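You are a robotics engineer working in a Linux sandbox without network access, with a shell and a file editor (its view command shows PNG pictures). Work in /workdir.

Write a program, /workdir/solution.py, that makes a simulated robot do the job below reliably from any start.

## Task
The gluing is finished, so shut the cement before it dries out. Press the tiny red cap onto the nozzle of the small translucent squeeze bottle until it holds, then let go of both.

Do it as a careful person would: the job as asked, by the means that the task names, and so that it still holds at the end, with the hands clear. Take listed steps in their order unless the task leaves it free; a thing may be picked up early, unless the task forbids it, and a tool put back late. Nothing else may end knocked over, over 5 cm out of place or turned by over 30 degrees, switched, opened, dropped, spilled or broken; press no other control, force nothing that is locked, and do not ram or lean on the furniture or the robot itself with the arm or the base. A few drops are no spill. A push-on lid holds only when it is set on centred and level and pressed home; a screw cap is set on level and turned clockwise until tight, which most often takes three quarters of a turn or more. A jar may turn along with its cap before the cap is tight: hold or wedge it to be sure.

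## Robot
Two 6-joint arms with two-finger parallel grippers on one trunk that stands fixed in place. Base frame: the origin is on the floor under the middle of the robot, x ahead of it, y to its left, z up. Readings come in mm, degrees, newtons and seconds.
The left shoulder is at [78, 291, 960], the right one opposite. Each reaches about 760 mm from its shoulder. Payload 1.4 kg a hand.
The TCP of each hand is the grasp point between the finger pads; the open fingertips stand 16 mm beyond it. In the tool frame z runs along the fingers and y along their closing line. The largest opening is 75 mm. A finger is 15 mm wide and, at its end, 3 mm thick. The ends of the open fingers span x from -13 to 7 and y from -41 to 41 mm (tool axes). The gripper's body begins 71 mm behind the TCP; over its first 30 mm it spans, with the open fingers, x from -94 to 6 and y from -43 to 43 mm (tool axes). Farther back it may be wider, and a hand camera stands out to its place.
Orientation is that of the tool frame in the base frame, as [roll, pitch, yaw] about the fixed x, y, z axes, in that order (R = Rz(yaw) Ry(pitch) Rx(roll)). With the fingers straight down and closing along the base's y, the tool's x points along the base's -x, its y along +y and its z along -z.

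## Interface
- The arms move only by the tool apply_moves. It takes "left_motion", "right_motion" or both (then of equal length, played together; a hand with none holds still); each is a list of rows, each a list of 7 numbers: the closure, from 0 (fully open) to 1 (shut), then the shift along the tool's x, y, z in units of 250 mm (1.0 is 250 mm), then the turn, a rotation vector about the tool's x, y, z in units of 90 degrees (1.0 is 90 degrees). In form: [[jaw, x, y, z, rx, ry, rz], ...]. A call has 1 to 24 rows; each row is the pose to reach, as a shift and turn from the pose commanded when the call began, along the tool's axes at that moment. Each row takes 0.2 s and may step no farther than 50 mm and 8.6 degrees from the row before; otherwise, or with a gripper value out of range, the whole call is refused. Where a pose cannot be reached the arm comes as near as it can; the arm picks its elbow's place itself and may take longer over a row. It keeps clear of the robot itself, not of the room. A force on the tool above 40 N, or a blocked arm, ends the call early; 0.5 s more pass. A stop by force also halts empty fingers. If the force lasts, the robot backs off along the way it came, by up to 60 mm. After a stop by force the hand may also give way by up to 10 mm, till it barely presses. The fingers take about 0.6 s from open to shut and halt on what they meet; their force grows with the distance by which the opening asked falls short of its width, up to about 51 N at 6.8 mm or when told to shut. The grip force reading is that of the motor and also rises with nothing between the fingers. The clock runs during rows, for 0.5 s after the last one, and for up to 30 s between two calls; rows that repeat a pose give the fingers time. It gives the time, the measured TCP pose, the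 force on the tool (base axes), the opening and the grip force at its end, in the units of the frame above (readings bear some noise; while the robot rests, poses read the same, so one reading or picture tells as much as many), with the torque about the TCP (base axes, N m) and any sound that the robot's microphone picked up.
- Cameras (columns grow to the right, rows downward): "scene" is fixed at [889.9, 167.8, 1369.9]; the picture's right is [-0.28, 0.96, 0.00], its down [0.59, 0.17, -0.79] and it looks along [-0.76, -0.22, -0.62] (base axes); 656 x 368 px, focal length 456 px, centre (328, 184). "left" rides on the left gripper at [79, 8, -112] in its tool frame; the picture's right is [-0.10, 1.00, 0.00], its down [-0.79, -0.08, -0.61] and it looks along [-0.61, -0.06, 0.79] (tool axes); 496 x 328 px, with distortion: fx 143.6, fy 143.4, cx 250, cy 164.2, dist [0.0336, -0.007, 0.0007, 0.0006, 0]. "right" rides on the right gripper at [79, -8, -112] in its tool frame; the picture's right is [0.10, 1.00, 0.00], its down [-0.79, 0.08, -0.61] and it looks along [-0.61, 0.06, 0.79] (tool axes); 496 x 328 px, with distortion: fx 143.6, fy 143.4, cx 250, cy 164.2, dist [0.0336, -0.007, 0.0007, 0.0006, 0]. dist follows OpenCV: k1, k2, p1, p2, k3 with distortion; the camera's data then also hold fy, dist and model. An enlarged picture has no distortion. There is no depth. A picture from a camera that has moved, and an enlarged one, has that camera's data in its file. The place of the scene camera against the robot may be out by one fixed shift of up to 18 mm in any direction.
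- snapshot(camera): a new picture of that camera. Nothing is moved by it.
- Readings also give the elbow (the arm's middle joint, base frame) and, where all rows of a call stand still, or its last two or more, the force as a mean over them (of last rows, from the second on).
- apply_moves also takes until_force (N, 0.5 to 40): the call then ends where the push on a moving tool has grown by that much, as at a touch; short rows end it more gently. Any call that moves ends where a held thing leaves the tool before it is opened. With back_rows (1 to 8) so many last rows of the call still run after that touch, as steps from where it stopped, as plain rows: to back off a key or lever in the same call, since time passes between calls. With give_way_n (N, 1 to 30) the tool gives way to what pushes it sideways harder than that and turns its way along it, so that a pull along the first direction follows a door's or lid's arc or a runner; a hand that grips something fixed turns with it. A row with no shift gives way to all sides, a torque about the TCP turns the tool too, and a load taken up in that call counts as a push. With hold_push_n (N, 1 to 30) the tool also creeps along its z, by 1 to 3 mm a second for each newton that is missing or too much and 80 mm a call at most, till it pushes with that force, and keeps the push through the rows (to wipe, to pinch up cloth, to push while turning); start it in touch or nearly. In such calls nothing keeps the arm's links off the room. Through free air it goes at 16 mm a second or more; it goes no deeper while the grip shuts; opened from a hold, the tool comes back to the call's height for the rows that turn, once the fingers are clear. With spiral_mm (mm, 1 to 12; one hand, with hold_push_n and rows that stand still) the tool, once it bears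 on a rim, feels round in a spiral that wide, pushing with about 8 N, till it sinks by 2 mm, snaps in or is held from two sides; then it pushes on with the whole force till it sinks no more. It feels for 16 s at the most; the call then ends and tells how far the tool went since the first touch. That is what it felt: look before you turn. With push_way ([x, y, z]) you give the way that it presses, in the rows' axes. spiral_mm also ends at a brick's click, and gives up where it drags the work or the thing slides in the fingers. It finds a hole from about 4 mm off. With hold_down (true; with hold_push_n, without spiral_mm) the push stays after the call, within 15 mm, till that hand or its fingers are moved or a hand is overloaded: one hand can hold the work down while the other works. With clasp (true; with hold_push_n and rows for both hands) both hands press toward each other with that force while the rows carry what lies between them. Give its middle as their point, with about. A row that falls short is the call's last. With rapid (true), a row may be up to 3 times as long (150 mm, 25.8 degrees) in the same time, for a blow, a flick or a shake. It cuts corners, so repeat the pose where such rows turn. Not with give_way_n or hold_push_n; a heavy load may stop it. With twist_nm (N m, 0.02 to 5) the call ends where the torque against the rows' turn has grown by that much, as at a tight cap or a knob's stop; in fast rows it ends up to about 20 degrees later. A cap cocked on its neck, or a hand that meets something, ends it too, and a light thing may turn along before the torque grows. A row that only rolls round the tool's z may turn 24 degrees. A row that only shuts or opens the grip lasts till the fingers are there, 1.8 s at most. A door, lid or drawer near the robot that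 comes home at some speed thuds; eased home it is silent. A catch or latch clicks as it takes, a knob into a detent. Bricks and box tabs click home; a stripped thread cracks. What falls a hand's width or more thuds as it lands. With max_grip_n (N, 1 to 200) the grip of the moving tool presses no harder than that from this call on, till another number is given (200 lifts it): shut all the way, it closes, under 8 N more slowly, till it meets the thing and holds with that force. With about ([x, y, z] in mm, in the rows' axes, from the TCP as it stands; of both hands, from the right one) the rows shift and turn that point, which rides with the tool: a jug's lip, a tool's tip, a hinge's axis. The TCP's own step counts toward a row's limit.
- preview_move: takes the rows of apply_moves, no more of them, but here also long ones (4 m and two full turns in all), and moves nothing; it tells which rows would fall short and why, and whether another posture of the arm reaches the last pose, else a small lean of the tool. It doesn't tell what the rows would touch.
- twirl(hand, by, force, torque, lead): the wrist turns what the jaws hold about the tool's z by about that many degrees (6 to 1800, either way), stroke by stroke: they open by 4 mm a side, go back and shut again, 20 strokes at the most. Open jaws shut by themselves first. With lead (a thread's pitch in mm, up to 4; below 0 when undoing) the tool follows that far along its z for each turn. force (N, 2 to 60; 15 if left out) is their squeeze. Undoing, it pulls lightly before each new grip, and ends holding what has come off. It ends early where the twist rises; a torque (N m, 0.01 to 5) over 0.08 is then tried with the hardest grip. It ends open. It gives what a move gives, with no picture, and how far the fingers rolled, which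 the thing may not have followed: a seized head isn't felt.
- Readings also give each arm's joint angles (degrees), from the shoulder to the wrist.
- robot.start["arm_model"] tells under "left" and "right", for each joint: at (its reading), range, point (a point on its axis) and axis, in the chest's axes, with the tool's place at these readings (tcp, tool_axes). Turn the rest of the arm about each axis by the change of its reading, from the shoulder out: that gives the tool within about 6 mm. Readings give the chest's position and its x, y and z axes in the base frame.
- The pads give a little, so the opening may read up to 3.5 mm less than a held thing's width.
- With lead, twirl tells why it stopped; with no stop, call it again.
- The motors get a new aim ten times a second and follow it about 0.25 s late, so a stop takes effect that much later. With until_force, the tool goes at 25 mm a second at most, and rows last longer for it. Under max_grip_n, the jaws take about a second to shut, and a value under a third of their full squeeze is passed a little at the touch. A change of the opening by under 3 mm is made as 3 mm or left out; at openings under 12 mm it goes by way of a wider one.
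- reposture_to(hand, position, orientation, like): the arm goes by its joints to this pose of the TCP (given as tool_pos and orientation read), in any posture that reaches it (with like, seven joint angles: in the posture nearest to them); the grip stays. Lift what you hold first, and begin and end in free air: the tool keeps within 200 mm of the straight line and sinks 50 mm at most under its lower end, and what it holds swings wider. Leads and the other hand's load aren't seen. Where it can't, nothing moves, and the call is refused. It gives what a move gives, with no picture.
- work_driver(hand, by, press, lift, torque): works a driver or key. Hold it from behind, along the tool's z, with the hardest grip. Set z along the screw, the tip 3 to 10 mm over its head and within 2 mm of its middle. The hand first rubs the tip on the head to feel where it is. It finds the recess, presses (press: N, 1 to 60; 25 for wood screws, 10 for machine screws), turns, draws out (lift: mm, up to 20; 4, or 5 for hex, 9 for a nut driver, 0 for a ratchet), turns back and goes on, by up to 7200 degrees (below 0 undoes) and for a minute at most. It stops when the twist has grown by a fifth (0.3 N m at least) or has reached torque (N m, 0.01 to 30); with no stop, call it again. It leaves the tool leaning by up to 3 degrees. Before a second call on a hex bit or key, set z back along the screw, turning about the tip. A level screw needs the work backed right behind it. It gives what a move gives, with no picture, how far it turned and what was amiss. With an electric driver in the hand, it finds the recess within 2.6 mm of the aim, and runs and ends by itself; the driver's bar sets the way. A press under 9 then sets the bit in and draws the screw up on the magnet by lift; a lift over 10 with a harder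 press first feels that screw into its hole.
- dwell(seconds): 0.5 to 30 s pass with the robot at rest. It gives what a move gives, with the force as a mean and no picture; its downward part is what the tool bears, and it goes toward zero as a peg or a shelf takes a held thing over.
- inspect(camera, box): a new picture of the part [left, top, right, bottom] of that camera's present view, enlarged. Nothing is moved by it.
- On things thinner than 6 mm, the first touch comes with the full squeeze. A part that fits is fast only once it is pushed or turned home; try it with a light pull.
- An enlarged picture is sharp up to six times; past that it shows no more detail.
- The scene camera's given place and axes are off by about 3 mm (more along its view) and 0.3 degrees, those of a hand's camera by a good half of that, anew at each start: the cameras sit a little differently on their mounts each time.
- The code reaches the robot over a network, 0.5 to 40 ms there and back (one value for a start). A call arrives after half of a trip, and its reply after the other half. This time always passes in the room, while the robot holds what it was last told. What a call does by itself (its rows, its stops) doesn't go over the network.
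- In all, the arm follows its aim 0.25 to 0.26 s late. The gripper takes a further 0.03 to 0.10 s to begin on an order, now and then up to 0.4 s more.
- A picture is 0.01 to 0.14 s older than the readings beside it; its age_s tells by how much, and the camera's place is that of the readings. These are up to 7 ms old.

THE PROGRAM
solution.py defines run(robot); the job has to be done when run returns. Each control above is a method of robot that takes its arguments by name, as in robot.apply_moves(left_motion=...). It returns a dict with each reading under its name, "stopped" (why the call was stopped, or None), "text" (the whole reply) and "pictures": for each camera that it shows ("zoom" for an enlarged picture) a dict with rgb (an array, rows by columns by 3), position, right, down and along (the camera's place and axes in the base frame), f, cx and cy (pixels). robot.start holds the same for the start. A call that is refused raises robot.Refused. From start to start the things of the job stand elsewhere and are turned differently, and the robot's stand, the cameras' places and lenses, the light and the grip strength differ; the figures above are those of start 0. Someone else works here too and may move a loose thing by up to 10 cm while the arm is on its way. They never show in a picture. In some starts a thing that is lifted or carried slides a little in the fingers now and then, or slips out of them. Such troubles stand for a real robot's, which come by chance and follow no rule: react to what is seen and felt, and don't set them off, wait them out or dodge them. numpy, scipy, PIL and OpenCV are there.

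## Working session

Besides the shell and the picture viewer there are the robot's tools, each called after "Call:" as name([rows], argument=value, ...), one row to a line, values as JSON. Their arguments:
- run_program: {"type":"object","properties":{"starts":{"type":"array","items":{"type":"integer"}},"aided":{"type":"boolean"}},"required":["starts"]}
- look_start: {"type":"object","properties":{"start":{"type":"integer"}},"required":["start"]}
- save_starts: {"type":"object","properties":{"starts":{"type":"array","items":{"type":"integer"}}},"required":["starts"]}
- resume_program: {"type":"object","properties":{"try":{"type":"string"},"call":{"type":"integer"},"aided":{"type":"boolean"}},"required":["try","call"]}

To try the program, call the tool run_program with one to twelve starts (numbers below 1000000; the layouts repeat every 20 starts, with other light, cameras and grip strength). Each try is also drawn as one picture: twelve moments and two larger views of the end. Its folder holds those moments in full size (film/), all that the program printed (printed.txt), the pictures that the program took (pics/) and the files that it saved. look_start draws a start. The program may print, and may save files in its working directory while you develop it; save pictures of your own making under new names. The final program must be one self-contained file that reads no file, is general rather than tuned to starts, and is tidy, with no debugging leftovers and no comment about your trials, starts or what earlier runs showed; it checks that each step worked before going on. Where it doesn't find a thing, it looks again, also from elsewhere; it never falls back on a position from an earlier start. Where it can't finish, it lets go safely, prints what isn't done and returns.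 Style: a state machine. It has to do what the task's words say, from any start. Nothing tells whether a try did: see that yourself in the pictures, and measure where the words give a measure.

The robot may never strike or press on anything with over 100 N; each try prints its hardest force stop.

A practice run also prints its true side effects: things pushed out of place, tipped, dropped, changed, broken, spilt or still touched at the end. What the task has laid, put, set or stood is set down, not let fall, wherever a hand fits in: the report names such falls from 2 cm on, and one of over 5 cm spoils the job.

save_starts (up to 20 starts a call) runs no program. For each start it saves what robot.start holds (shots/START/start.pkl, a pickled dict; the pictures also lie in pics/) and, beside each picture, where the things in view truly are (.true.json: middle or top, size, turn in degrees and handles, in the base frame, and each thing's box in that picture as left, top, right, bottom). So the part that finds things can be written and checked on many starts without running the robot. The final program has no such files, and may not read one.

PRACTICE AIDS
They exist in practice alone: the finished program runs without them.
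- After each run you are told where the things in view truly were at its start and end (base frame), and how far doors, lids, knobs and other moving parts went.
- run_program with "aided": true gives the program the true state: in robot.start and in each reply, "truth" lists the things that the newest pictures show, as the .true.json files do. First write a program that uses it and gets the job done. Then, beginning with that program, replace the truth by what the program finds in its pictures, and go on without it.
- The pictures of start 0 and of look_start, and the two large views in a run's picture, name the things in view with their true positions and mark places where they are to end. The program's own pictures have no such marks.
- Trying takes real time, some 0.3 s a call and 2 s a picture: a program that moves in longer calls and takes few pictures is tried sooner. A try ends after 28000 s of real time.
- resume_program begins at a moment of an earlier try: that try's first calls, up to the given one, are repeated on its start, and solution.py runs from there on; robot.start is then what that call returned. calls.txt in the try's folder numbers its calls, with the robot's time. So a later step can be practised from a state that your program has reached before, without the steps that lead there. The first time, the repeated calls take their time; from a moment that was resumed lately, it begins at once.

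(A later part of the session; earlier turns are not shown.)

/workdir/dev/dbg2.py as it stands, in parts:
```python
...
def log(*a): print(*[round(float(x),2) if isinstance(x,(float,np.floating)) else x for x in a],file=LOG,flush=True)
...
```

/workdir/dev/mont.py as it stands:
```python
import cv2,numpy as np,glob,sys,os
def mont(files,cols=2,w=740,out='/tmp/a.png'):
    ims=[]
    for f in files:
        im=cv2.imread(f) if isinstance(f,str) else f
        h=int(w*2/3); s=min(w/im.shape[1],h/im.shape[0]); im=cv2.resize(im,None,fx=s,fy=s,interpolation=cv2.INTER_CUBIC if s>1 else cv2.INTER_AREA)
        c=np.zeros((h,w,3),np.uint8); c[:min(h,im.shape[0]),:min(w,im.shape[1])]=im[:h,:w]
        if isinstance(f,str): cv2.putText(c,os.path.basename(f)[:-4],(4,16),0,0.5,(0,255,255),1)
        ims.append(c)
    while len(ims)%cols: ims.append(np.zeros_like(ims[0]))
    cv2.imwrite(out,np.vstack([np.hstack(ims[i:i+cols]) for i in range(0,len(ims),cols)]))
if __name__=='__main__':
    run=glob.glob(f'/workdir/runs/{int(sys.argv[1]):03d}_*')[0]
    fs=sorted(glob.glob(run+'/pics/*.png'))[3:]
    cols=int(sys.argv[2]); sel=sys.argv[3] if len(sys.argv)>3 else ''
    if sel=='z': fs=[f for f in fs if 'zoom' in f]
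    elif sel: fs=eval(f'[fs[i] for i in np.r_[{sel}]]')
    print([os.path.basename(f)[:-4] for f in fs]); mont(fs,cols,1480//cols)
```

```bash
cd /workdir; grep -v "pic [0-9]" runs/016_start0/log.txt | cut -c1-200
```

```text
STATE survey
   bottle scene 1.0 [332.78  53.19 757.3 ] tilt[0.21 0.18] m=0.97 0.81 [-0.24  0.7 ]
   cap scene [569.14 -39.63 756.75] tilt[-0.14  0.01] m=1.00
survey [565.61 -41.91 750.  ] tilt[0. 0.] m=1.00 [325.66  51.83 750.  ] tilt[0. 0.] m=0.94
STATE plan
plan (0.0, 0, 27.04492580926756, 34, 0, 144.37630771428005)
STATE approach
  > left t=1.9 p=[261.6 298.5 999. ] F=[ 2.6 -0.4  1.5] gap=0.0 gf=39.7 squ[337.0, 43.0, 791.0]t0 red[573.0, -49.0, 756.0]t0  
  > right t=3.6 p=[ 415.1 -117.6  915.5] F=[0.2 0.5 3. ] gap=74.9 gf=0.1 squ[337.0, 43.0, 791.0]t0 red[573.0, -49.0, 756.0]t0  
fingers [-0.98  1.29  0.33]
  > right t=5.2 p=[528.8 -60.2 892.6] F=[-4.7 -3.1 -1.2] gap=23.8 gf=0.1 squ[337.0, 43.0, 791.0]t0 red[573.0, -49.0, 756.0]t0  
   cap right [582.52 -45.42 752.59] tilt[-0.89  1.76] m=1.00
STATE grasp
  > right t=7.2 p=[576.6 -47.1 815.2] F=[-6.1 -1.7 -0.2] gap=23.8 gf=0.0 squ[337.0, 43.0, 791.0]t0 red[573.0, -49.0, 756.0]t0  
   cap right [576.52 -45.23 755.54] tilt[-2.26  1.1 ] m=1.00
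  > right t=9.8 p=[574.1 -44.3 794.7] F=[0.  1.3 1.3] gap=23.8 gf=0.1 squ[337.0, 43.0, 791.0]t0 red[573.0, -49.0, 756.0]t0  
   cap right [575.15 -44.06 756.31] tilt[-2.4   1.15] m=1.00
grasp 16 [ -2.3    1.06 -19.58] [-1.5  -1.54 -4.37]
  > right t=12.2 p=[571.4 -45.7 774.7] F=[-2.3 -0.8  1.3] gap=23.8 gf=0.0 squ[337.0, 43.0, 791.0]t0 red[573.0, -49.0, 756.0]t0  
   cap right [574.83 -43.16 755.94] tilt[-2.59  0.72] m=1.00
grasp 0 [0.86 1.34 0.06] [-1.01 -0.82 -3.94]
  > right t=14.6 p=[571.5 -44.9 773. ] F=[-3.8 -1.   0. ] gap=23.8 gf=0.0 squ[337.0, 43.0, 791.0]t0 red[573.0, -49.0, 756.0]t0  
   cap right [574.76 -42.76 755.84] tilt[-2.59  0.68] m=0.97
grasp 0 [0.59 1.04 1.67] [-0.92  0.02 -2.18]
  > right t=17.0 p=[571.8 -43.  776.4] F=[-0.3 -0.4  1.3] gap=23.8 gf=0.0 squ[337.0, 43.0, 791.0]t0 red[573.0, -49.0, 756.0]t0  
   cap right [574.64 -42.96 756.15] tilt[-2.86  0.84] m=0.88
grasp 0 [-0.84 -0.43 -1.44] [-1.3  -0.62 -3.93]
  > right t=19.4 p=[571.3 -44.6 774.3] F=[-0.6  1.7  0. ] gap=23.8 gf=0.1 squ[337.0, 43.0, 791.0]t0 red[573.0, -49.0, 756.0]t0  
   cap right [574.73 -42.73 755.89] tilt[-2.69  0.84] m=1.00
grasp 0 [0.56 0.77 0.4 ] [-1.27  0.1  -3.27]
  > right t=21.0 p=[570.5 -44.6 773.8] F=[-4.4 -1.7 -0.6] gap=7.4 gf=21.8 squ[337.0, 43.0, 791.0]t0 red[572.0, -51.0, 757.0]t4  
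  > right t=22.1 p=[566.  -47.1 787.9] F=[ 0.5  0.1 -2. ] gap=7.4 gf=22.0 squ[337.0, 43.0, 791.0]t0 red[567.0, -53.0, 770.0]t4  
hold [ 6.72  0.03 16.87] [-0.43 -0.71 -0.52] 3.64 [569.31 -46.03 770.07] tilt[ 1.03 -1.34] m=0.65
STATE carry
  > right t=24.2 p=[568.1 -46.2 878.7] F=[-1.2 -0.9 -1.6] gap=7.4 gf=21.9 squ[337.0, 43.0, 791.0]t0 red[570.0, -52.0, 861.0]t4  
capping pose extra 0 33.1
  > right t=27.3 p=[319.4  41.6 886.5] F=[2.4 3.  0.6] gap=7.4 gf=22.0 squ[337.0, 43.0, 791.0]t0 red[321.0, 35.0, 868.0]t3  
hold [ 6.79  0.04 16.8 ] [ 0.07  0.01 -0.07] 0.76 [322.01  43.85 868.71] tilt[1.11 0.17] m=0.72
   bottle right 1.0 [342.51  51.57 761.26] tilt[-3.19 -1.57] m=0.94 0.55 [ 0.2  -0.35]
capping pose extra 0 37.19
  > right t=28.7 p=[330.8  45.5 885.6] F=[1.8 3.7 0.7] gap=7.4 gf=22.0 squ[337.0, 43.0, 791.0]t0 red[331.0, 41.0, 866.0]t1  
   bottle right 1.0 [344.09  50.2  761.19] tilt[-3.17 -1.68] m=0.96 0.67 [ 0.16 -0.4 ]
STATE watch
viewpoint 17 85 38 32 7.81 85.74 [ 35.91  -4.51 144.94  13.93 109.84  35.27]
viewpoint 17 85 38 45 12.65 98.99 [ 40.51 -13.4  150.     7.86 119.67  34.73]
viewpoint 17 85 28 58 0.41 96.06 [ 47.5  -21.59 156.55  -5.16 124.13  25.06]
viewpoint 17 85 50 32 22.47 107.81 [ 32.83  -6.2  145.94  17.86 113.48  44.04]
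viewpoint 17 85 -38 32 -33.89 78.9 [ 58.    -2.67 144.23   7.22  82.59 -12.01]
viewpoint 17 85 -38 45 -30.92 83.28 [ 56.3  -12.84 151.48  -2.54  78.91 -11.3 ]
viewpoint 17 70 38 32 -8.02 85.74 [ 45.4   -2.66 141.92  25.58 118.53  60.45]
viewpoint 17 70 38 45 2.07 98.99 [ 51.63  -7.94 143.12  26.4  131.82  63.46]
viewpoint 17 70 28 58 -11.44 96.06 [ 59.6  -12.88 146.64  15.86 142.11  53.4 ]
viewpoint 17 70 50 32 3.41 107.81 [ 43.64  -4.48 143.16  31.87 120.72  71.96]
viewpoint 17 70 -38 32 -48.02 63.91 [ 63.49   4.43 137.11   6.62  93.39   5.44]
viewpoint 17 70 -38 45 -51.39 65.85 [ 64.16  -4.8  145.26  -5.24  95.     5.02]
viewpoint 17 100 38 32 31.01 85.75 [ 27.65  -1.54 143.1    7.52  98.69  14.17]
viewpoint 17 100 38 45 24.81 98.99 [ 29.6  -11.44 150.35  -2.4  102.98  13.33]
viewpoint 17 100 28 58 10.23 96.06 [ 33.32 -21.33 158.43 -14.5  100.36   6.56]
viewpoint 17 100 50 32 48.03 107.81 [ 24.16  -2.25 143.52   9.22 102.98  21.65]
  > left t=31.0 p=[336.1 199.7 843.4] F=[0.5 0.6 1.8] gap=0.0 gf=39.6 squ[337.0, 43.0, 791.0]t0 red[332.0, 41.0, 866.0]t1  
   bottle left 0.99 [347.03  45.01 744.7 ] tilt[1.24 1.5 ] m=0.91 0.08 [-0.16 -0.34]
red behind 0.1
viewpoint 24 85 38 32 12.47 91.62 [ 35.84  -6.12 139.68  20.77 109.81  35.21]
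viewpoint 24 85 38 45 7.04 104.69 [ 40.24 -14.66 144.49  14.5  119.51  34.48]
viewpoint 24 85 28 58 -0.94 100.87 [ 46.9  -22.82 150.98   1.38 123.67  24.6 ]
viewpoint 24 85 50 32 26.18 108.21 [ 32.88  -7.74 140.62  24.74 113.5   44.09]
viewpoint 24 85 -38 32 -28.57 62.07 [ 57.16  -4.56 139.18  14.26  82.16 -12.74]
viewpoint 24 85 -38 45 -32.04 64.14 [ 55.42 -14.52 146.1    4.65  78.31 -11.94]
viewpoint 17 56 38 32 -23.28 78.68 [ 53.44   3.37 135.15  39.2  121.93  85.71]
viewpoint 17 56 38 45 -19.19 86.89 [ 59.68   2.74 132.04  47.81 134.94  93.67]
viewpoint 17 56 28 58 -21.23 85.23 [ 66.66   2.26 130.53  46.52 148.    89.2 ]
viewpoint 17 56 50 32 -14.72 88.74 [ 53.21   2.09 136.56  46.39 121.65  99.56]
viewpoint 17 56 -38 32 -46.22 32.17 [ 65.87  11.98 127.79  10.28 101.85  19.61]
viewpoint 17 56 -38 45 -53.79 29.73 [ 67.91   3.89 136.01  -2.13 107.27  18.12]
viewpoint 24 70 38 32 -2.95 90.04 [ 44.43  -4.4  136.98  31.77 118.27  59.39]
viewpoint 24 70 38 45 -4.38 98.53 [ 50.4   -9.48 138.15  31.87 131.42  61.9 ]
viewpoint 24 70 28 58 -15.93 95.48 [ 58.07 -14.57 141.88  20.65 141.31  51.29]
viewpoint 24 70 50 32 5.24 101.7 [ 42.67  -6.18 138.14  38.02 120.56  70.85]
viewpoint 24 70 -38 32 -47.77 47.34 [ 62.19   2.28 132.65  13.17  92.71   4.34]
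viewpoint 24 70 -38 45 -45.28 47.58 [ 62.72  -7.04 140.55   1.63  93.99   4.  ]
viewpoint 24 100 38 32 25.9 91.63 [ 28.4   -3.36 138.03  14.51  99.08  14.82]
viewpoint 24 100 38 45 19.54 105.47 [ 30.36 -13.08 144.97   4.76 103.5   13.89]
viewpoint 24 100 28 58 11.26 101.87 [ 34.01 -22.92 152.83  -7.25 100.94   6.94]
viewpoint 24 100 50 32 48.02 114.14 [ 25.03  -4.09 138.45  16.31 103.41  22.43]
  > left t=32.2 p=[338.2 195.1 861.2] F=[ 0.6  0.3 -2. ] gap=0.0 gf=39.1 squ[337.0, 43.0, 791.0]t0 red[332.0, 41.0, 866.0]t1  
   bottle left 0.99 [346.01  45.35 745.27] tilt[1.42 1.23] m=0.93 0.19 [-0.14 -0.23]
red behind 0.0
STATE align
capping pose extra 0 37.37
  > right t=34.9 p=[334.8  43.2 875.3] F=[-0.2 -0.2  0.8] gap=7.4 gf=21.7 squ[337.0, 43.0, 791.0]t0 red[336.0, 39.0, 856.0]t2  
   bottle right 1.0 [343.02  50.43 760.56] tilt[-3.2  -1.86] m=0.97 0.57 [ 0.2  -0.39]
hold [ 7.03  0.03 16.75] [ 0.24 -0.01 -0.06] 1.18 [338.72  46.04 857.79] tilt[-3.47 -1.12] m=0.72
   offset right 0.59 [-0.05  0.   -0.08] [338.72  46.04 857.79] tilt[-3.47 -1.12] m=0.72 [-1.75 13.27]
   offset left 0.27 [-0.17 -0.26 -0.39] [348.85  41.92 844.32] tilt[-0.09  0.36] m=0.67 [-2.96 17.43]
align [-0.35 -4.12 17.26] [-3.01 -7.62  0.  ] 1.33
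  > right t=37.6 p=[336.4  49.2 865. ] F=[-1.1  0.   0.9] gap=7.4 gf=21.6 squ[337.0, 43.0, 791.0]t0 red[338.0, 44.0, 846.0]t3  
hold [ 7.02  0.01 16.62] [-0.01 -0.02 -0.12] 0.14 [340.3   52.01 847.61] tilt[-3.38 -1.18] m=0.68
   offset right 0.48 [-0.75  0.36 -0.23] [340.3   52.01 847.61] tilt[-3.38 -1.18] m=0.68 [-0.58  6.59]
   offset left 0.18 [-0.32 -0.4  -0.76] [348.32  48.91 834.48] tilt[0.35 0.87] m=0.55 [1.76 6.6 ]
align [1.33 1.13 6.86] [ 0.1  -0.52  0.  ] 1.29
  > right t=40.2 p=[335.3  49.4 863.8] F=[-0.3  0.4 -0.6] gap=7.4 gf=23.0 squ[337.0, 43.0, 791.0]t0 red[337.0, 44.0, 845.0]t2  
hold [ 6.96 -0.02 16.57] [-0.06 -0.03 -0.05] 0.54 [339.18  52.17 846.47] tilt[-3.62 -1.4 ] m=0.71
   offset right 0.45 [-1.1   0.57 -0.21] [339.18  52.17 846.47] tilt[-3.62 -1.4 ] m=0.71 [0.1  5.38]
   offset left 0.15 [-0.44 -0.45 -1.08] [347.65  48.7  832.88] tilt[0.   0.78] m=0.58 [1.28 5.28]
align [0.6  1.22 5.67] [-0.45 -0.19  0.  ] 1.05
STATE insert
  > right t=44.6 p=[334.9  49.1 853.9] F=[-1.8 -1.2  3. ] gap=7.4 gf=21.3 squ[337.0, 43.0, 791.0]t0 red[337.0, 43.0, 835.0]t2  
insert 2.53 [-0.4 -0.3 -9.9] 4.23
STATE press
  > right t=46.6 p=[334.4  49.3 853.2] F=[-1.6 -2.8  6.1] gap=7.4 gf=21.7 squ[337.0, 43.0, 791.0]t0 red[337.0, 44.0, 835.0]t2  
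press 3 [-0.5  0.2 -0.7]
  > right t=48.5 p=[333.9  49.6 852.2] F=[ 0.8 -0.2 11.1] gap=7.4 gf=21.7 squ[337.0, 43.0, 791.0]t0 red[337.0, 44.0, 835.0]t2 ['heard: snap'] 
press 6 [-1.   0.5 -1.7]
  > right t=50.7 p=[334.7  49.8 853. ] F=[-1.6 -1.8  2.1] gap=7.4 gf=21.7 squ[337.0, 44.0, 792.0]t0 red[337.0, 44.0, 834.0]t2  
STATE release
  > right t=51.6 p=[334.8  50.  853.4] F=[ 0.1 -0.3  0.1] gap=7.4 gf=21.9 squ[338.0, 44.0, 792.0]t0 red[337.0, 44.0, 834.0]t2  
  > right t=52.8 p=[334.7  50.1 853.4] F=[ 0.1 -0.4  0.9] gap=26.5 gf=0.0 squ[338.0, 44.0, 791.0]t0 red[338.0, 44.0, 834.0]t0  
  > right t=54.1 p=[335.2  47.4 881.8] F=[-1.8 -1.7 -2. ] gap=26.5 gf=0.0 squ[338.0, 44.0, 791.0]t0 red[338.0, 44.0, 834.0]t0  
  > left t=55.4 p=[339.3 194.2 885.4] F=[-0.1  0.4 -3.4] gap=0.0 gf=39.6 squ[338.0, 44.0, 791.0]t0 red[338.0, 44.0, 834.0]t0  
  > left t=57.1 p=[258.9 302.  996.7] F=[-2.3 -0.9 -2.7] gap=0.0 gf=39.1 squ[338.0, 44.0, 791.0]t0 red[338.0, 44.0, 834.0]t0  
  > right t=58.0 p=[334.   48.1 882.5] F=[ 0.9  0.5 -1.7] gap=26.5 gf=0.0 squ[338.0, 44.0, 791.0]t0 red[338.0, 44.0, 834.0]t0  
  > right t=61.2 p=[ 260.1 -299.1  995.9] F=[-0.1 -1.3  0. ] gap=26.5 gf=0.0 squ[338.0, 44.0, 791.0]t0 red[338.0, 44.0, 834.0]t0  
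```

Call:
run_program(starts=[3,4,5,6,7,8,9,10,11,12,13,15], aided=true)

```text
start 3: the program crashed; ended at 11 s after 12 calls; force stops 0; side effects: none; picture: runs/017_start3/film.png
truly, at the start (base frame, mm): squeeze bottle of plastic cement middle [556.0, 19.0, 791.0], turned 150.0 degrees; square yellow-rimmed tray middle [504.0, 381.0, 760.0], turned -42.0 degrees; red cap of the cement bottle middle [608.0, -14.0, 756.0], turned -45.0 degrees
truly, at the end (base frame, mm): squeeze bottle of plastic cement middle [556.0, 19.0, 791.0], turned 150.0 degrees; red cap of the cement bottle middle [608.0, -14.0, 756.0], turned -45.0 degrees; cone peg middle [729.0, 29.0, 752.0], turned -165.0 degrees; cone peg middle [732.0, 54.0, 752.0], turned -25.0 degrees; cone peg middle [747.0, 23.0, 752.0], turned 15.0 degrees; cone peg middle [743.0, 38.0, 752.0], turned -155.0 degrees; cone peg middle [752.0, 6.0, 752.0], turned 115.0 degrees; cone peg middle [757.0, 43.0, 752.0], turned 35.0 degrees; cone peg middle [775.0, 16.0, 752.0], turned -95.0 degrees; plain-headed moulding middle [723.0, 126.0, 754.0], turned -20.0 degrees; small moulding middle [679.0, 185.0, 752.0], turned -45.0 degrees; small moulding middle [701.0, 182.0, 752.0], turned 5.0 degrees; clear cement dish middle [797.0, 101.0, 753.0], turned -45.0 degrees; cone peg middle [852.0, 42.0, 752.0], turned 95.0 degrees; black-headed moulding middle [894.0, -29.0, 754.0], turned -155.0 degrees; blue dispensing needle middle [870.0, 117.0, 753.0], turned -103.0 degrees
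survey plan approach grasp Traceback (most recent call last):
  File "<frozen runpy>", line 203, in _run_module_as_main
  File "<frozen runpy>", line 88, in _run_code
  File "solution.py", line 898, in run
    state = state()
  File "solution.py", line 698, in grasp
    arm.settle(aim, R)
    ~~~~~~~~~~^^^^^^^^
  File "solution.py", line 505, in settle
    q = self.need(p, R)
  File "solution.py", line 475, in need
    raise Setback(f"a pose is out of the {self.side} arm's reach")
<run_path>.Setback: a pose is out of the right arm's reach

start 4: the program crashed; ended at 33 s after 35 calls; force stops 0; side effects: glue cap is still touched; picture: runs/017_start4/film.png
truly, at the start (base frame, mm): squeeze bottle of plastic cement middle [342.0, 26.0, 791.0], turned -171.0 degrees; square yellow-rimmed tray middle [433.0, 381.0, 760.0], turned -42.0 degrees; plain-headed moulding middle [653.0, 126.0, 754.0], turned -20.0 degrees
truly, at the end (base frame, mm): squeeze bottle of plastic cement middle [342.0, 26.0, 791.0], turned -171.0 degrees; red cap of the cement bottle middle [338.0, 24.0, 856.0], turned -30.0 degrees; square yellow-rimmed tray middle [433.0, 381.0, 760.0], turned -42.0 degrees; small moulding middle [608.0, 185.0, 752.0], turned -45.0 degrees; small moulding middle [630.0, 182.0, 752.0], turned 5.0 degrees; plain-headed moulding middle [653.0, 126.0, 754.0], turned -20.0 degrees; cone peg middle [662.0, 54.0, 752.0], turned -25.0 degrees; cone peg middle [671.0, 65.0, 752.0], turned 55.0 degrees; cone peg middle [689.0, 64.0, 752.0], turned -75.0 degrees; clear cement dish middle [726.0, 101.0, 753.0], turned -45.0 degrees; mobile phone middle [577.0, 535.0, 754.0], turned 23.0 degrees
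survey plan approach grasp carry watch align Traceback (most recent call last):
  File "<frozen runpy>", line 203, in _run_module_as_main
  File "<frozen runpy>", line 88, in _run_code
  File "solution.py", line 898, in run
    state = state()
  File "solution.py", line 828, in align
    offset = self.offset(height)
  File "solution.py", line 798, in offset
    view = arm.camera.zoom(bottle.top + 4 * UP, 45)
                           ^^^^^^^^^^
AttributeError: 'NoneType' object has no attribute 'top'

start 5: the program ran to its end; ended at 52 s after 58 calls; force stops 0; side effects: glue cap is still touched; picture: runs/017_start5/film.png
truly, at the start (base frame, mm): squeeze bottle of plastic cement middle [368.0, 53.0, 791.0], turned -22.0 degrees; square yellow-rimmed tray middle [469.0, 275.0, 760.0], turned -42.0 degrees
truly, at the end (base frame, mm): squeeze bottle of plastic cement middle [368.0, 53.0, 791.0], turned -22.0 degrees; red cap of the cement bottle middle [371.0, 55.0, 845.0], turned -18.0 degrees; square yellow-rimmed tray middle [469.0, 275.0, 760.0], turned -42.0 degrees; plain-headed moulding middle [688.0, 20.0, 754.0], turned -20.0 degrees; cone peg middle [697.0, -52.0, 752.0], turned -25.0 degrees; cone peg middle [694.0, -77.0, 752.0], turned -165.0 degrees; cone peg middle [706.0, -41.0, 752.0], turned 55.0 degrees; mobile phone middle [612.0, 429.0, 754.0], turned 23.0 degrees; cone peg middle [707.0, -68.0, 752.0], turned -155.0 degrees; cone peg middle [712.0, -83.0, 752.0], turned 15.0 degrees; cone peg middle [722.0, -63.0, 752.0], turned 35.0 degrees; cone peg middle [734.0, -55.0, 752.0], turned 155.0 degrees; cone peg middle [716.0, -100.0, 752.0], turned 115.0 degrees; cone peg middle [726.0, -79.0, 752.0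], turned 70.0 degrees; cone peg middle [739.0, -90.0, 752.0], turned -95.0 degrees; sponge middle [339.0, 622.0, 769.0]
survey plan approach grasp carry watch align

start 6: the program ran to its end; ended at 58 s after 55 calls; force stops 0; side effects: none; picture: runs/017_start6/film.png
truly, at the start (base frame, mm): squeeze bottle of plastic cement middle [414.0, -19.0, 791.0], turned -83.0 degrees; red cap of the cement bottle middle [537.0, -85.0, 756.0], turned -45.0 degrees; square yellow-rimmed tray middle [433.0, 310.0, 760.0], turned -42.0 degrees
truly, at the end (base frame, mm): squeeze bottle of plastic cement middle [415.0, -18.0, 791.0], turned -83.0 degrees; square yellow-rimmed tray middle [433.0, 310.0, 760.0], turned -42.0 degrees; red cap of the cement bottle middle [415.0, -18.0, 834.0], turned -36.0 degrees; sponge middle [304.0, 658.0, 769.0]; mobile phone middle [577.0, 464.0, 754.0], turned 23.0 degrees
survey plan approach grasp carry watch align insert press snapped True 9
release

start 7: the program ran to its end; ended at 93 s after 89 calls; force stops 0; side effects: none; picture: runs/017_start7/film.png
truly, at the start (base frame, mm): squeeze bottle of plastic cement middle [419.0, 18.0, 791.0], turned 110.0 degrees
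truly, at the end (base frame, mm): squeeze bottle of plastic cement middle [419.0, 18.0, 791.0], turned 110.0 degrees; square yellow-rimmed tray middle [469.0, 417.0, 760.0], turned -42.0 degrees; red cap of the cement bottle middle [419.0, 18.0, 834.0], turned -41.0 degrees
survey plan approach grasp carry watch align insert align insert align insert press snapped True 9
release

start 8: the program ran to its end; ended at 64 s after 58 calls; force stops 0; side effects: none; picture: runs/017_start8/film.png
truly, at the start (base frame, mm): squeeze bottle of plastic cement middle [639.0, 30.0, 791.0], turned 175.0 degrees; red cap of the cement bottle middle [643.0, -49.0, 756.0], turned -45.0 degrees
truly, at the end (base frame, mm): squeeze bottle of plastic cement middle [640.0, 31.0, 791.0], turned 175.0 degrees; square yellow-rimmed tray middle [540.0, 346.0, 760.0], turned -42.0 degrees
survey plan approach grasp carry watch align insert press snapped True 9
release

start 9: the program crashed; ended at 34 s after 31 calls; force stops 0; side effects: glue cap is still touched; picture: runs/017_start9/film.png
truly, at the start (base frame, mm): squeeze bottle of plastic cement middle [613.0, 101.0, 791.0], turned 117.0 degrees; square yellow-rimmed tray middle [504.0, 310.0, 760.0], turned -42.0 degrees; red cap of the cement bottle middle [608.0, -85.0, 756.0], turned -45.0 degrees
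truly, at the end (base frame, mm): squeeze bottle of plastic cement middle [613.0, 101.0, 791.0], turned 117.0 degrees; red cap of the cement bottle middle [609.0, 101.0, 858.0], turned -31.0 degrees; cone peg middle [729.0, -42.0, 752.0], turned -165.0 degrees; cone peg middle [732.0, -17.0, 752.0], turned -25.0 degrees; small moulding middle [679.0, 114.0, 752.0], turned -45.0 degrees; cone peg middle [743.0, -33.0, 752.0], turned -155.0 degrees; cone peg middle [742.0, -6.0, 752.0], turned 55.0 degrees; cone peg middle [747.0, -48.0, 752.0], turned 15.0 degrees; small moulding middle [701.0, 111.0, 752.0], turned 5.0 degrees; cone peg middle [752.0, -65.0, 752.0], turned 115.0 degrees; cone peg middle [757.0, -28.0, 752.0], turned 35.0 degrees; cone peg middle [759.0, -7.0, 752.0], turned -75.0 degrees; cone peg middle [761.0, -44.0, 752.0], turned 70.0 degrees; plain-headed moulding middle [723.0, 55.0, 754.0], turned -20.0 degrees; cone peg middle [769.0, -20.0, 752.0], turned 155.0 degrees; cone peg middle [775.0, -55.0, 752.0], turned -95.0 degrees
survey plan approach grasp carry watch align Traceback (most recent call last):
  File "<frozen runpy>", line 203, in _run_module_as_main
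  File "<frozen runpy>", line 88, in _run_code
  File "solution.py", line 898, in run
    state = state()
  File "solution.py", line 828, in align
    offset = self.offset(height)
  File "solution.py", line 798, in offset
    view = arm.camera.zoom(bottle.top + 4 * UP, 45)
                           ^^^^^^^^^^
AttributeError: 'NoneType' object has no attribute 'top'

start 10: the program crashed; ended at 67 s after 60 calls; force stops 0; side effects: glue cap is still touched; picture: runs/017_start10/film.png
truly, at the start (base frame, mm): squeeze bottle of plastic cement middle [363.0, 30.0, 791.0], turned -114.0 degrees; square yellow-rimmed tray middle [504.0, 310.0, 760.0], turned -42.0 degrees; red cap of the cement bottle middle [608.0, -85.0, 756.0], turned -45.0 degrees
truly, at the end (base frame, mm): squeeze bottle of plastic cement middle [365.0, 31.0, 792.0], turned -114.0 degrees; red cap of the cement bottle middle [366.0, 32.0, 834.0], turned -32.0 degrees; square yellow-rimmed tray middle [504.0, 310.0, 760.0], turned -42.0 degrees; cone peg middle [729.0, -42.0, 752.0], turned -165.0 degrees; cone peg middle [743.0, -33.0, 752.0], turned -155.0 degrees; cone peg middle [747.0, -48.0, 752.0], turned 15.0 degrees; cone peg middle [752.0, -65.0, 752.0], turned 115.0 degrees; cone peg middle [761.0, -44.0, 752.0], turned 70.0 degrees; cone peg middle [775.0, -55.0, 752.0], turned -95.0 degrees; clear cement dish middle [797.0, 30.0, 753.0], turned -45.0 degrees
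survey plan approach grasp carry watch align insert press Traceback (most recent call last):
  File "<frozen runpy>", line 203, in _run_module_as_main
  File "<frozen runpy>", line 88, in _run_code
  File "solution.py", line 898, in run
    state = state()
  File "solution.py", line 870, in press
    arm.play([rest + give * (force + step) for step in (0.6, 1.2, 1.8, 2.4, 3, 3, 3)])
    ~~~~~~~~^^^^^^^^^^^^^^^^^^^^^^^^^^^^^^^^^^^^^^^^^^^^^^^^^^^^^^^^^^^^^^^^^^^^^^^^^^
  File "solution.py", line 458, in play
    raise Setback(f"the {self.side} arm stopped short")
<run_path>.Setback: the right arm stopped short

start 11: the program ran to its end; ended at 51 s after 48 calls; force stops 0; side effects: none; picture: runs/017_start11/film.png
truly, at the start (base frame, mm): squeeze bottle of plastic cement middle [384.0, -9.0, 791.0], turned 61.0 degrees; red cap of the cement bottle middle [537.0, -85.0, 756.0], turned -45.0 degrees; square yellow-rimmed tray middle [433.0, 311.0, 760.0], turned -42.0 degrees
truly, at the end (base frame, mm): squeeze bottle of plastic cement middle [386.0, -8.0, 791.0], turned 61.0 degrees; square yellow-rimmed tray middle [433.0, 311.0, 760.0], turned -42.0 degrees; red cap of the cement bottle middle [386.0, -8.0, 834.0], turned -26.0 degrees; sponge middle [304.0, 658.0, 769.0]; mobile phone middle [577.0, 464.0, 754.0], turned 23.0 degrees
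survey plan approach grasp carry watch align insert press snapped True 9
release

start 12: the program crashed; ended at 24 s after 24 calls; force stops 0; side effects: glue cap tipped; glue cap on the floor; glue cap was dropped, not set down; picture: runs/017_start12/film.png
truly, at the start (base frame, mm): squeeze bottle of plastic cement middle [466.0, 8.0, 791.0], turned 62.0 degrees; square yellow-rimmed tray middle [469.0, 275.0, 760.0], turned -42.0 degrees; red cap of the cement bottle middle [573.0, -120.0, 756.0], turned -45.0 degrees
truly, at the end (base frame, mm): squeeze bottle of plastic cement middle [466.0, 8.0, 791.0], turned 62.0 degrees; small moulding middle [644.0, 79.0, 752.0], turned -45.0 degrees; small moulding middle [666.0, 76.0, 752.0], turned 5.0 degrees; plain-headed moulding middle [688.0, 20.0, 754.0], turned -20.0 degrees; cone peg middle [697.0, -52.0, 752.0], turned -25.0 degrees; cone peg middle [694.0, -77.0, 752.0], turned -165.0 degrees; cone peg middle [706.0, -41.0, 752.0], turned 55.0 degrees; cone peg middle [707.0, -68.0, 752.0], turned -155.0 degrees; square yellow-rimmed tray middle [469.0, 275.0, 760.0], turned -42.0 degrees; cone peg middle [724.0, -42.0, 752.0], turned -75.0 degrees; cone peg middle [712.0, -83.0, 752.0], turned 15.0 degrees; cone peg middle [722.0, -63.0, 752.0], turned 35.0 degrees; cone peg middle [716.0, -100.0, 752.0], turned 115.0 degrees; cone peg middle [734.0, -55.0, 752.0], turned 155.0 degrees; cone peg middle [726.0, -79.0, 752.0], turned 70.0 degrees; cone peg middle [739.0, -90.0, 752.0], turned -95.0 degrees
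survey plan approach grasp carry Traceback (most recent call last):
  File "<frozen runpy>", line 203, in _run_module_as_main
  File "<frozen runpy>", line 88, in _run_code
  File "solution.py", line 898, in run
    state = state()
  File "solution.py", line 755, in carry
    arm.glide(*self.capping_pose(self.seen, 28))
    ~~~~~~~~~^^^^^^^^^^^^^^^^^^^^^^^^^^^^^^^^^^^
  File "solution.py", line 487, in glide
    self.play(path[1:] + path[-1:])
    ~~~~~~~~~^^^^^^^^^^^^^^^^^^^^^^
  File "solution.py", line 458, in play
    raise Setback(f"the {self.side} arm stopped short")
<run_path>.Setback: the right arm stopped short

start 13: the program ran to its end; ended at 55 s after 62 calls; force stops 0; side effects: glue cap is still touched; picture: runs/017_start13/film.png
truly, at the start (base frame, mm): squeeze bottle of plastic cement middle [513.0, -103.0, 791.0], turned -153.0 degrees; square yellow-rimmed tray middle [469.0, 275.0, 760.0], turned -42.0 degrees; red cap of the cement bottle middle [573.0, -120.0, 756.0], turned -45.0 degrees
truly, at the end (base frame, mm): squeeze bottle of plastic cement middle [513.0, -103.0, 791.0], turned -153.0 degrees; red cap of the cement bottle middle [514.0, -102.0, 845.0], turned -47.0 degrees; plain-headed moulding middle [688.0, 19.0, 754.0], turned -20.0 degrees; square yellow-rimmed tray middle [469.0, 275.0, 760.0], turned -42.0 degrees; clear cement dish middle [762.0, -5.0, 753.0], turned -45.0 degrees; black-headed moulding middle [838.0, -176.0, 754.0], turned 155.0 degrees; black-headed moulding middle [840.0, -197.0, 754.0], turned -165.0 degrees; black-headed moulding middle [851.0, -216.0, 754.0], turned -115.0 degrees; black-headed moulding middle [867.0, -211.0, 754.0], turned 155.0 degrees; gas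 lighter middle [897.0, 42.0, 755.0], turned 157.0 degrees; mobile phone middle [612.0, 429.0, 754.0], turned 23.0 degrees; black-headed moulding middle [926.0, -212.0, 754.0], turned 125.0 degrees
survey plan approach grasp carry watch align

start 15: the program crashed; ended at 28 s after 29 calls; force stops 0; side effects: glue cap is still touched; picture: runs/017_start15/film.png
truly, at the start (base frame, mm): squeeze bottle of plastic cement middle [530.0, -102.0, 791.0], turned 80.0 degrees; red cap of the cement bottle middle [608.0, -85.0, 756.0], turned -45.0 degrees; square yellow-rimmed tray middle [504.0, 310.0, 760.0], turned -42.0 degrees
truly, at the end (base frame, mm): squeeze bottle of plastic cement middle [530.0, -102.0, 791.0], turned 80.0 degrees; red cap of the cement bottle middle [554.0, -92.0, 898.0], turned -58.0 degrees; cone peg middle [729.0, -42.0, 752.0], turned -165.0 degrees; cone peg middle [732.0, -17.0, 752.0], turned -25.0 degrees; cone peg middle [743.0, -33.0, 752.0], turned -155.0 degrees; cone peg middle [747.0, -48.0, 752.0], turned 15.0 degrees; cone peg middle [752.0, -65.0, 752.0], turned 115.0 degrees; cone peg middle [742.0, -6.0, 752.0], turned 55.0 degrees; cone peg middle [757.0, -28.0, 752.0], turned 35.0 degrees; cone peg middle [761.0, -44.0, 752.0], turned 70.0 degrees; cone peg middle [759.0, -7.0, 752.0], turned -75.0 degrees; cone peg middle [775.0, -55.0, 752.0], turned -95.0 degrees; plain-headed moulding middle [723.0, 55.0, 754.0], turned -20.0 degrees; cone peg middle [769.0, -20.0, 752.0], turned 155.0 degrees; small moulding middle [679.0, 114.0, 752.0], turned -45.0 degrees; small moulding middle [701.0, 111.0, 752.0], turned 5.0 degrees
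survey plan approach grasp carry Traceback (most recent call last):
  File "<frozen runpy>", line 203, in _run_module_as_main
  File "<frozen runpy>", line 88, in _run_code
  File "solution.py", line 898, in run
    state = state()
  File "solution.py", line 757, in carry
    self.bottle = on_table(self.seen)
                  ~~~~~~~~^^^^^^^^^^^
  File "solution.py", line 567, in on_table
    foot = body.foot if eye is None else eye + (body.foot - eye) * (TABLE_Z - eye[2]) / (body.foot[2] - eye[2])
           ^^^^^^^^^
AttributeError: 'NoneType' object has no attribute 'foot'
```

```bash
cd /workdir
for s in 12 10 3 15; do echo == $s; grep -v "pic [0-9]\|viewpoint" runs/017_start$s/log.txt | tail -n 14 | cut -c1-260; done
```

```text
== 12
  > right t=14.6 p=[ 572.2 -124.7  764.3] F=[-1.3  0.5 -0.2] gap=24.4 gf=0.0 squ[466.0, 8.0, 791.0]t0 red[573.0, -120.0, 756.0]t0  
   cap right [ 574.04 -122.92  746.35] tilt[ 1.78 -2.45] m=1.00
grasp 0 [-0.86  0.22  0.86] [-0.52 -0.42 -2.34]
  > right t=16.4 p=[ 572.2 -124.6  764.3] F=[-1.5 -0.1  0.6] gap=7.0 gf=31.3 squ[466.0, 8.0, 791.0]t0 red[573.0, -120.0, 757.0]t2  
  > right t=17.5 p=[ 566.4 -126.7  777.3] F=[-1.2  0.9 -2.5] gap=7.0 gf=30.9 squ[466.0, 8.0, 791.0]t0 red[566.0, -123.0, 769.0]t3  
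hold [ 8.11 -0.16 16.08] [-0.12 -0.45 -0.07] 2.83 [ 567.91 -125.49  759.39] tilt[2.54 0.73] m=0.80
STATE carry
  > right t=19.5 p=[ 569.3 -125.9  878.9] F=[ 0.  -0.1 -1.4] gap=7.0 gf=31.0 squ[466.0, 8.0, 791.0]t0 red[569.0, -122.0, 870.0]t2  
capping pose extra 0 35.26
  > right t=21.8 p=[450.3  -5.2 883.9] F=[ 4.6  2.5 -0.7] gap=7.0 gf=30.8 squ[466.0, 8.0, 791.0]t0 red[451.0, -1.0, 875.0]t1  
hold [ 8.14 -0.16 16.12] [ 0.04 -0.    0.04] 0.72 [451.92  -3.31 866.01] tilt[ 1.03 -0.35] m=0.80
   bottle right 1.0 [460.72   9.81 746.51] tilt[ 3.9  -0.97] m=0.89 0.57 [ 0.1  -0.97]
capping pose extra 0 34.14
  > right t=23.7 p=[462.3   4.7 877.5] F=[0.9 0.4 0. ] gap=0.0 gf=40.6 squ[466.0, 8.0, 791.0]t0 ['heard: thud, thud', 'stopped in row 3 (right hand): the held thing left the tool; the commanded pose is now the measured one'] stopped in row 3 (right hand): the 
== 10
press 9 [-1.6 -1.9 -5.4]
  > right t=54.8 p=[354.2  34.2 852.4] F=[-0.7  0.6 12.3] gap=6.8 gf=23.2 squ[363.0, 31.0, 791.0]t0 red[362.0, 29.0, 833.0]t10  
press 12 [-2.7 -3.4 -6.4]
  > right t=56.7 p=[353.7  34.4 851.2] F=[ 0.6  1.6 16.1] gap=6.8 gf=22.6 squ[363.0, 31.0, 791.0]t0 red[363.0, 29.0, 833.0]t10  
press 15 [-3.2 -3.2 -7.6]
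  > right t=58.6 p=[352.6  33.7 850. ] F=[ 0.2 -0.2 17.9] gap=6.8 gf=22.9 squ[363.0, 30.0, 791.0]t0 red[363.0, 29.0, 833.0]t10  
press 18 [-4.3 -3.9 -8.8]
  > right t=60.5 p=[351.3  31.8 847.6] F=[-0.5  0.7 21.7] gap=6.8 gf=23.2 squ[363.0, 30.0, 791.0]t1 red[362.0, 28.0, 832.0]t10  
press 21 [ -5.6  -5.8 -11.2]
  > right t=62.4 p=[350.3  31.3 844.8] F=[-0.5  1.8 22.8] gap=6.8 gf=23.1 squ[363.0, 30.0, 791.0]t1 red[362.0, 28.0, 832.0]t9  
press 24 [ -6.6  -6.3 -14. ]
  > right t=64.4 p=[348.7  29.9 841.5] F=[ 0.4  2.7 25.9] gap=7.0 gf=23.3 squ[363.0, 29.0, 791.0]t1 red[362.0, 27.0, 832.0]t7  
press 27 [ -8.2  -7.7 -17.3]
  > right t=66.8 p=[357.6  39.6 855.4] F=[-1.8 -1.7  7.3] gap=7.0 gf=24.5 squ[365.0, 31.0, 792.0]t3 red[366.0, 32.0, 834.0]t9 ['stops so far: 1', 'stopped in row 7 (right hand): the arm was blocked; the commanded pose is now the measured one'] stopped in row 7
== 3
STATE plan
plan (11.324243486584942, 0, 78.38752553531722, 49, 50, 15.027269540245172)
STATE approach
  > left t=2.0 p=[262.3 299.4 999.5] F=[3.6 0.3 2.2] gap=0.0 gf=45.4 squ[556.0, 19.0, 791.0]t0 red[608.0, -14.0, 756.0]t0  
  > right t=3.9 p=[455.6 -87.2 911.2] F=[-2.2 -1.9  0. ] gap=75.0 gf=0.0 squ[556.0, 19.0, 791.0]t0 red[608.0, -14.0, 756.0]t0  
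fingers [-2.36 -1.07  1.78]
  > right t=6.5 p=[570.2 -28.4 893.1] F=[-6.8 -1.5 -1.3] gap=24.6 gf=0.1 squ[556.0, 19.0, 791.0]t0 red[608.0, -14.0, 756.0]t0  
   cap right [604.69 -15.95 740.14] tilt[ 2.86 -0.06] m=1.00
STATE grasp
  > right t=8.4 p=[601.6 -23.4 802.2] F=[-8.1 -2.1  0.4] gap=24.6 gf=0.1 squ[556.0, 19.0, 791.0]t0 red[608.0, -14.0, 756.0]t0  
   cap right [609.45 -15.52 743.95] tilt[3.15 0.19] m=1.00
  > right t=11.0 p=[608.5 -23.3 773.9] F=[5.4 1.7 0.1] gap=24.6 gf=0.0 squ[556.0, 19.0, 791.0]t0 red[608.0, -14.0, 756.0]t0  
   cap right [613.6  -13.74 745.31] tilt[ 3.2  -0.05] m=1.00
grasp 16 [  3.48  -4.75 -10.91] [1.46 0.86 3.71]
== 15
   cap right [612.71 -87.99 743.55] tilt[2.88 1.58] m=0.99
grasp 0 [-2.21  1.36 -1.85] [-2.2  -1.11 -4.93]
  > right t=21.8 p=[613.1 -89.  763.2] F=[-2.6 -0.5  0.1] gap=7.2 gf=30.4 squ[530.0, -102.0, 791.0]t0 red[608.0, -86.0, 759.0]t2  
  > right t=23.0 p=[609.4 -90.4 775.5] F=[-6.1 -1.4 -2.1] gap=7.2 gf=30.8 squ[530.0, -102.0, 791.0]t0 red[604.0, -87.0, 771.0]t3  
hold [ 7.42  0.08 15.3 ] [-3.19 -1.3  -2.68] 2.09 [609.31 -89.88 758.5 ] tilt[6.53 1.25] m=0.84
STATE carry
  > right t=25.0 p=[594.9 -95.9 887.3] F=[-3.1 -0.7  0. ] gap=7.2 gf=30.8 squ[530.0, -102.0, 791.0]t0 red[588.0, -93.0, 882.0]t2  
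capping pose extra 0 32.63
  > right t=26.9 p=[ 508.1 -117.   873. ] F=[-2.5 -2.8 -3.7] gap=7.2 gf=30.9 squ[530.0, -102.0, 791.0]t0 red[479.0, -125.0, 841.0]t3  
hold [ 7.5   0.09 15.14] [ 0.08  0.01 -0.16] 0.32 [ 509.37 -116.88  856.15] tilt[1.92 0.42] m=0.85
   bottle right 0.79 [563.93 -92.68 772.92] tilt[-3.31 -1.24] m=0.81 0.18 [0.79 0.38]
capping pose extra 0 35.16
  > right t=28.4 p=[555.1 -95.7 899.7] F=[-6.1 -2.7 -0.9] gap=7.2 gf=31.0 squ[530.0, -102.0, 791.0]t0 red[554.0, -92.0, 898.0]t7  
   bottle right 0.31 [ 564.22 -113.52  753.56] tilt[-2.24  2.88] m=0.11 0.0 [ 1.27 -2.24]
```

View /workdir/runs/017_start12/film.png

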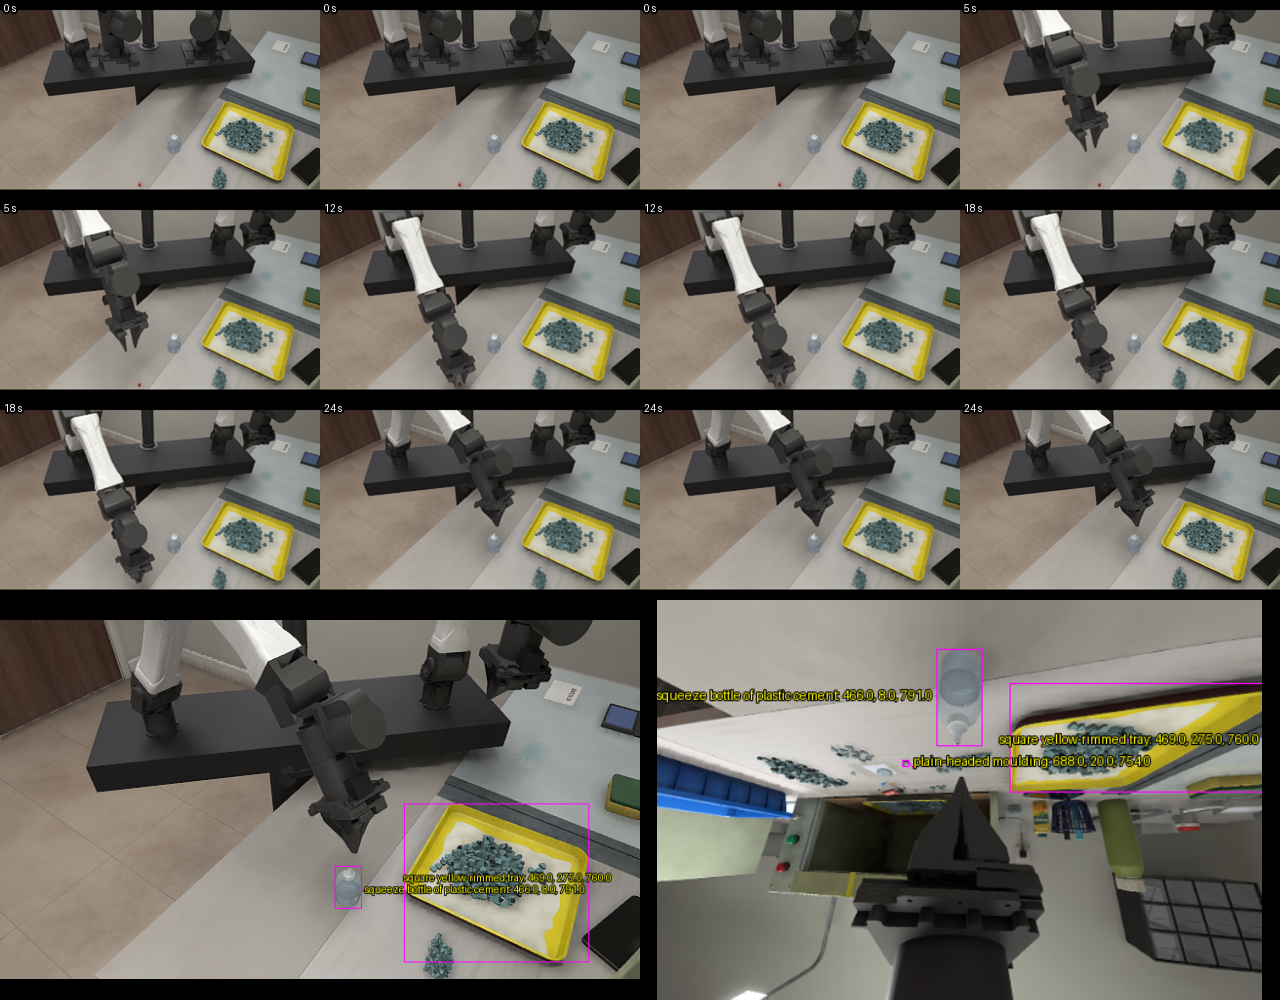

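```bash
cd /workdir; cat > dev/lg.sh <<'EOF'
#!/bin/bash
# lg.sh RUN START [from-regex] [n]
f=$(ls -d /workdir/runs/$(printf %03d $1)_start$2)/log.txt
sed -n "/${3:-STATE}/,\$p" $f | grep -v "pic [0-9]\|viewpoint" | sed 's/\.0\([],]\)/\1/g; s/  */ /g; s/\[ /[/g; s/ \]/]/g; s/, /,/g' | head -n ${4:-200} | cut -c1-190
EOF
chmod +x dev/lg.sh; dev/lg.sh 17 15 "STATE plan" 26; echo; dev/lg.sh 17 10 "STATE align" 60 | grep -v "^ > \|offset" ; dev/lg.sh 17 10 "STATE insert" 8
```

```text
STATE plan
plan (5.084740924119105,0,40.72964767766706,28,20,19.345777227642685)
STATE approach
 > left t=2.5 p=[258.3 301.9 1000.] F=[-1. -1.5 -1.2] gap=0.0 gf=43.1 squ[530,-102,791]t0 red[608,-85,756]t0 
 > right t=4.4 p=[447.2 -152.5 914.6] F=[-0.9 1.4 2.] gap=75.2 gf=0.0 squ[530,-102,791]t0 red[608,-85,756]t0 
fingers [0.62 -0.29 1.06]
 > right t=5.9 p=[569.8 -105.9 893.2] F=[-10.8 -3.6 -1.3] gap=24.4 gf=0.1 squ[530,-102,791]t0 red[608,-85,756]t0 
 cap right [605.18 -92.58 739.27] tilt[1.76 0.79] m=1.00
STATE grasp
 > right t=7.9 p=[601.6 -94.7 801.8] F=[-6.3 -1.9 -0.2] gap=24.4 gf=0.1 squ[530,-102,791]t0 red[608,-85,756]t0 
 cap right [609.79 -90.34 743.57] tilt[2.69 1.32] m=1.00
 > right t=10.4 p=[610.4 -90.2 779.1] F=[0.9 1. -0.2] gap=24.4 gf=0.0 squ[530,-102,791]t0 red[608,-85,756]t0 
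 cap right [611.42 -89.34 744.17] tilt[2.75 1.51] m=1.00
grasp 16 [-0.04 -0.36 -15.93] [-0.76 -0.83 -0.55]
 > right t=13.0 p=[611.5 -90.2 768.9] F=[-13.8 -3.7 2.] gap=24.4 gf=0.1 squ[530,-102,791]t0 red[608,-85,756]t0 
 cap right [612.05 -88.32 743.43] tilt[2.5 1.44] m=1.00
grasp 0 [0.21 0.75 -6.46] [-1.76 -1.09 -6.28]
 > right t=15.3 p=[610.2 -89.4 760.3] F=[-2.4 -0.8 2.1] gap=24.4 gf=0.3 squ[530,-102,791]t0 red[608,-85,756]t0 
 cap right [612.05 -87.57 743.06] tilt[2.89 1.59] m=0.93
grasp 0 [1.14 0.03 1.76] [-0.93 -1.11 -4.14]
 > right t=17.7 p=[609.2 -88.7 760.7] F=[0.9 1.1 1.5] gap=24.4 gf=0.1 squ[530,-102,791]t0 red[608,-85,756]t0 
 cap right [612.09 -87.68 743.25] tilt[3.5 2.05] m=0.98
grasp 0 [1.46 -1.28 1.55] [0.95 -1.05 -2.78]
 > right t=20.0 p=[614.3 -88.7 764.4] F=[-1.7 -0.2 0.2] gap=24.4 gf=0.0 squ[530,-102,791]t0 red[608,-85,756]t0 
 cap right [612.71 -87.99 743.55] tilt[2.88 1.58] m=0.99
grasp 0 [-2.21 1.36 -1.85] [-2.2 -1.11 -4.93]

STATE align
capping pose extra 0 35.37
 bottle right 0.99 [354.45 49.98 760.62] tilt[1.75 -5.6] m=0.89 0.41 [0.14 -0.81]
hold [8.12 -0.22 19.35] [2.29 -0.11 3.15] 10.23 [354.63 43.84 854.87] tilt[-6.5 -13.65] m=0.82
align [-2.92 2.55 12.79] [-5.2 0.09 0.] 10.06
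hold [8.01 -0.2 19.32] [-0.1 0.03 -0.03] 0.37 [358.59 41.74 848.04] tilt[-6.6 -13.86] m=0.95
align [0.7 0.14 5.4] [-0.44 -1.06 0.] 10.29
hold [8.03 -0.21 19.39] [0.02 -0.01 0.07] 0.18 [358.99 43.38 849.5] tilt[-6.62 -14.38] m=0.86
align [1.23 2. 7.18] [-0.2 0.49 0.] 10.68
hold [7.98 -0.18 19.38] [-0.05 0.02 -0.01] 0.22 [358.94 42.15 847.32] tilt[-6.23 -14.18] m=0.94
align [0.76 0.56 4.99] [-0.31 -0.57 0.] 10.26
hold [7.99 -0.19 19.39] [0.01 -0.01 0.01] 0.35 [359.45 42.59 848.4] tilt[-6.75 -13.79] m=0.91
align [1.96 0.81 6.33] [0.67 -0.56 0.] 10.34
hold [8. -0.2 19.4] [0.02 -0.01 0.01] 0.33 [358.91 42.89 848.28] tilt[-6.37 -13.63] m=0.94
align [1.46 1. 6.17] [0.19 -0.34 0.] 9.96
STATE insert
insert 2.47 [-0.4 -0.3 -9.8] 3.63
STATE press
press 3 [-0.4 -0.6 -1.5]
press 6 [-0.6 -1.1 -2.7]
press 9 [-1.6 -1.9 -5.4]
press 12 [-2.7 -3.4 -6.4]
press 15 [-3.2 -3.2 -7.6]
press 18 [-4.3 -3.9 -8.8]
press 21 [-5.6 -5.8 -11.2]
press 24 [-6.6 -6.3 -14.]
press 27 [-8.2 -7.7 -17.3]
STATE insert
 > right t=47.1 p=[356.9 37.6 858.8] F=[-1.1 -2.2 2.6] gap=6.8 gf=23.7 squ[363,31,791]t0 red[363,31,836]t11 
insert 2.47 [-0.4 -0.3 -9.8] 3.63
STATE press
 > right t=49.0 p=[356.5 37. 857.3] F=[-2.2 -1.1 5.3] gap=6.8 gf=22.9 squ[363,31,791]t0 red[363,31,835]t11 
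press 3 [-0.4 -0.6 -1.5]
 > right t=50.9 p=[356.3 36.5 856.1] F=[-0.8 -0.8 8.] gap=6.8 gf=23.5 squ[363,31,791]t0 red[363,30,835]t11 
press 6 [-0.6 -1.1 -2.7]
```

```bash
cd /workdir; cat > dev/pic.py <<'EOF'
# pic.py COLS RUN_START:idx,idx ... (indices as in log.txt; negative from the end)
import sys,glob,cv2,numpy as np
from mont import mont
ims=[]
for a in sys.argv[2:]:
    r,idx=a.split(':',1); n,s=r.split('_'); fs=sorted(glob.glob(f'/workdir/runs/{int(n):03d}_start{s}/pics/*.png'))[3:]
    for i in eval(f'np.r_[{idx}]'):
        im=cv2.imread(fs[i]); cv2.putText(im,f'{r}:{i%len(fs)}',(4,24),0,0.8,(0,255,255),2); ims.append(im)
c=int(sys.argv[1]); mont(ims,c,1480//c)
EOF
python3 dev/pic.py 4 17_12:-5:0 17_15:-4:0 17_10:-3:0
```

```text
(no output)
```

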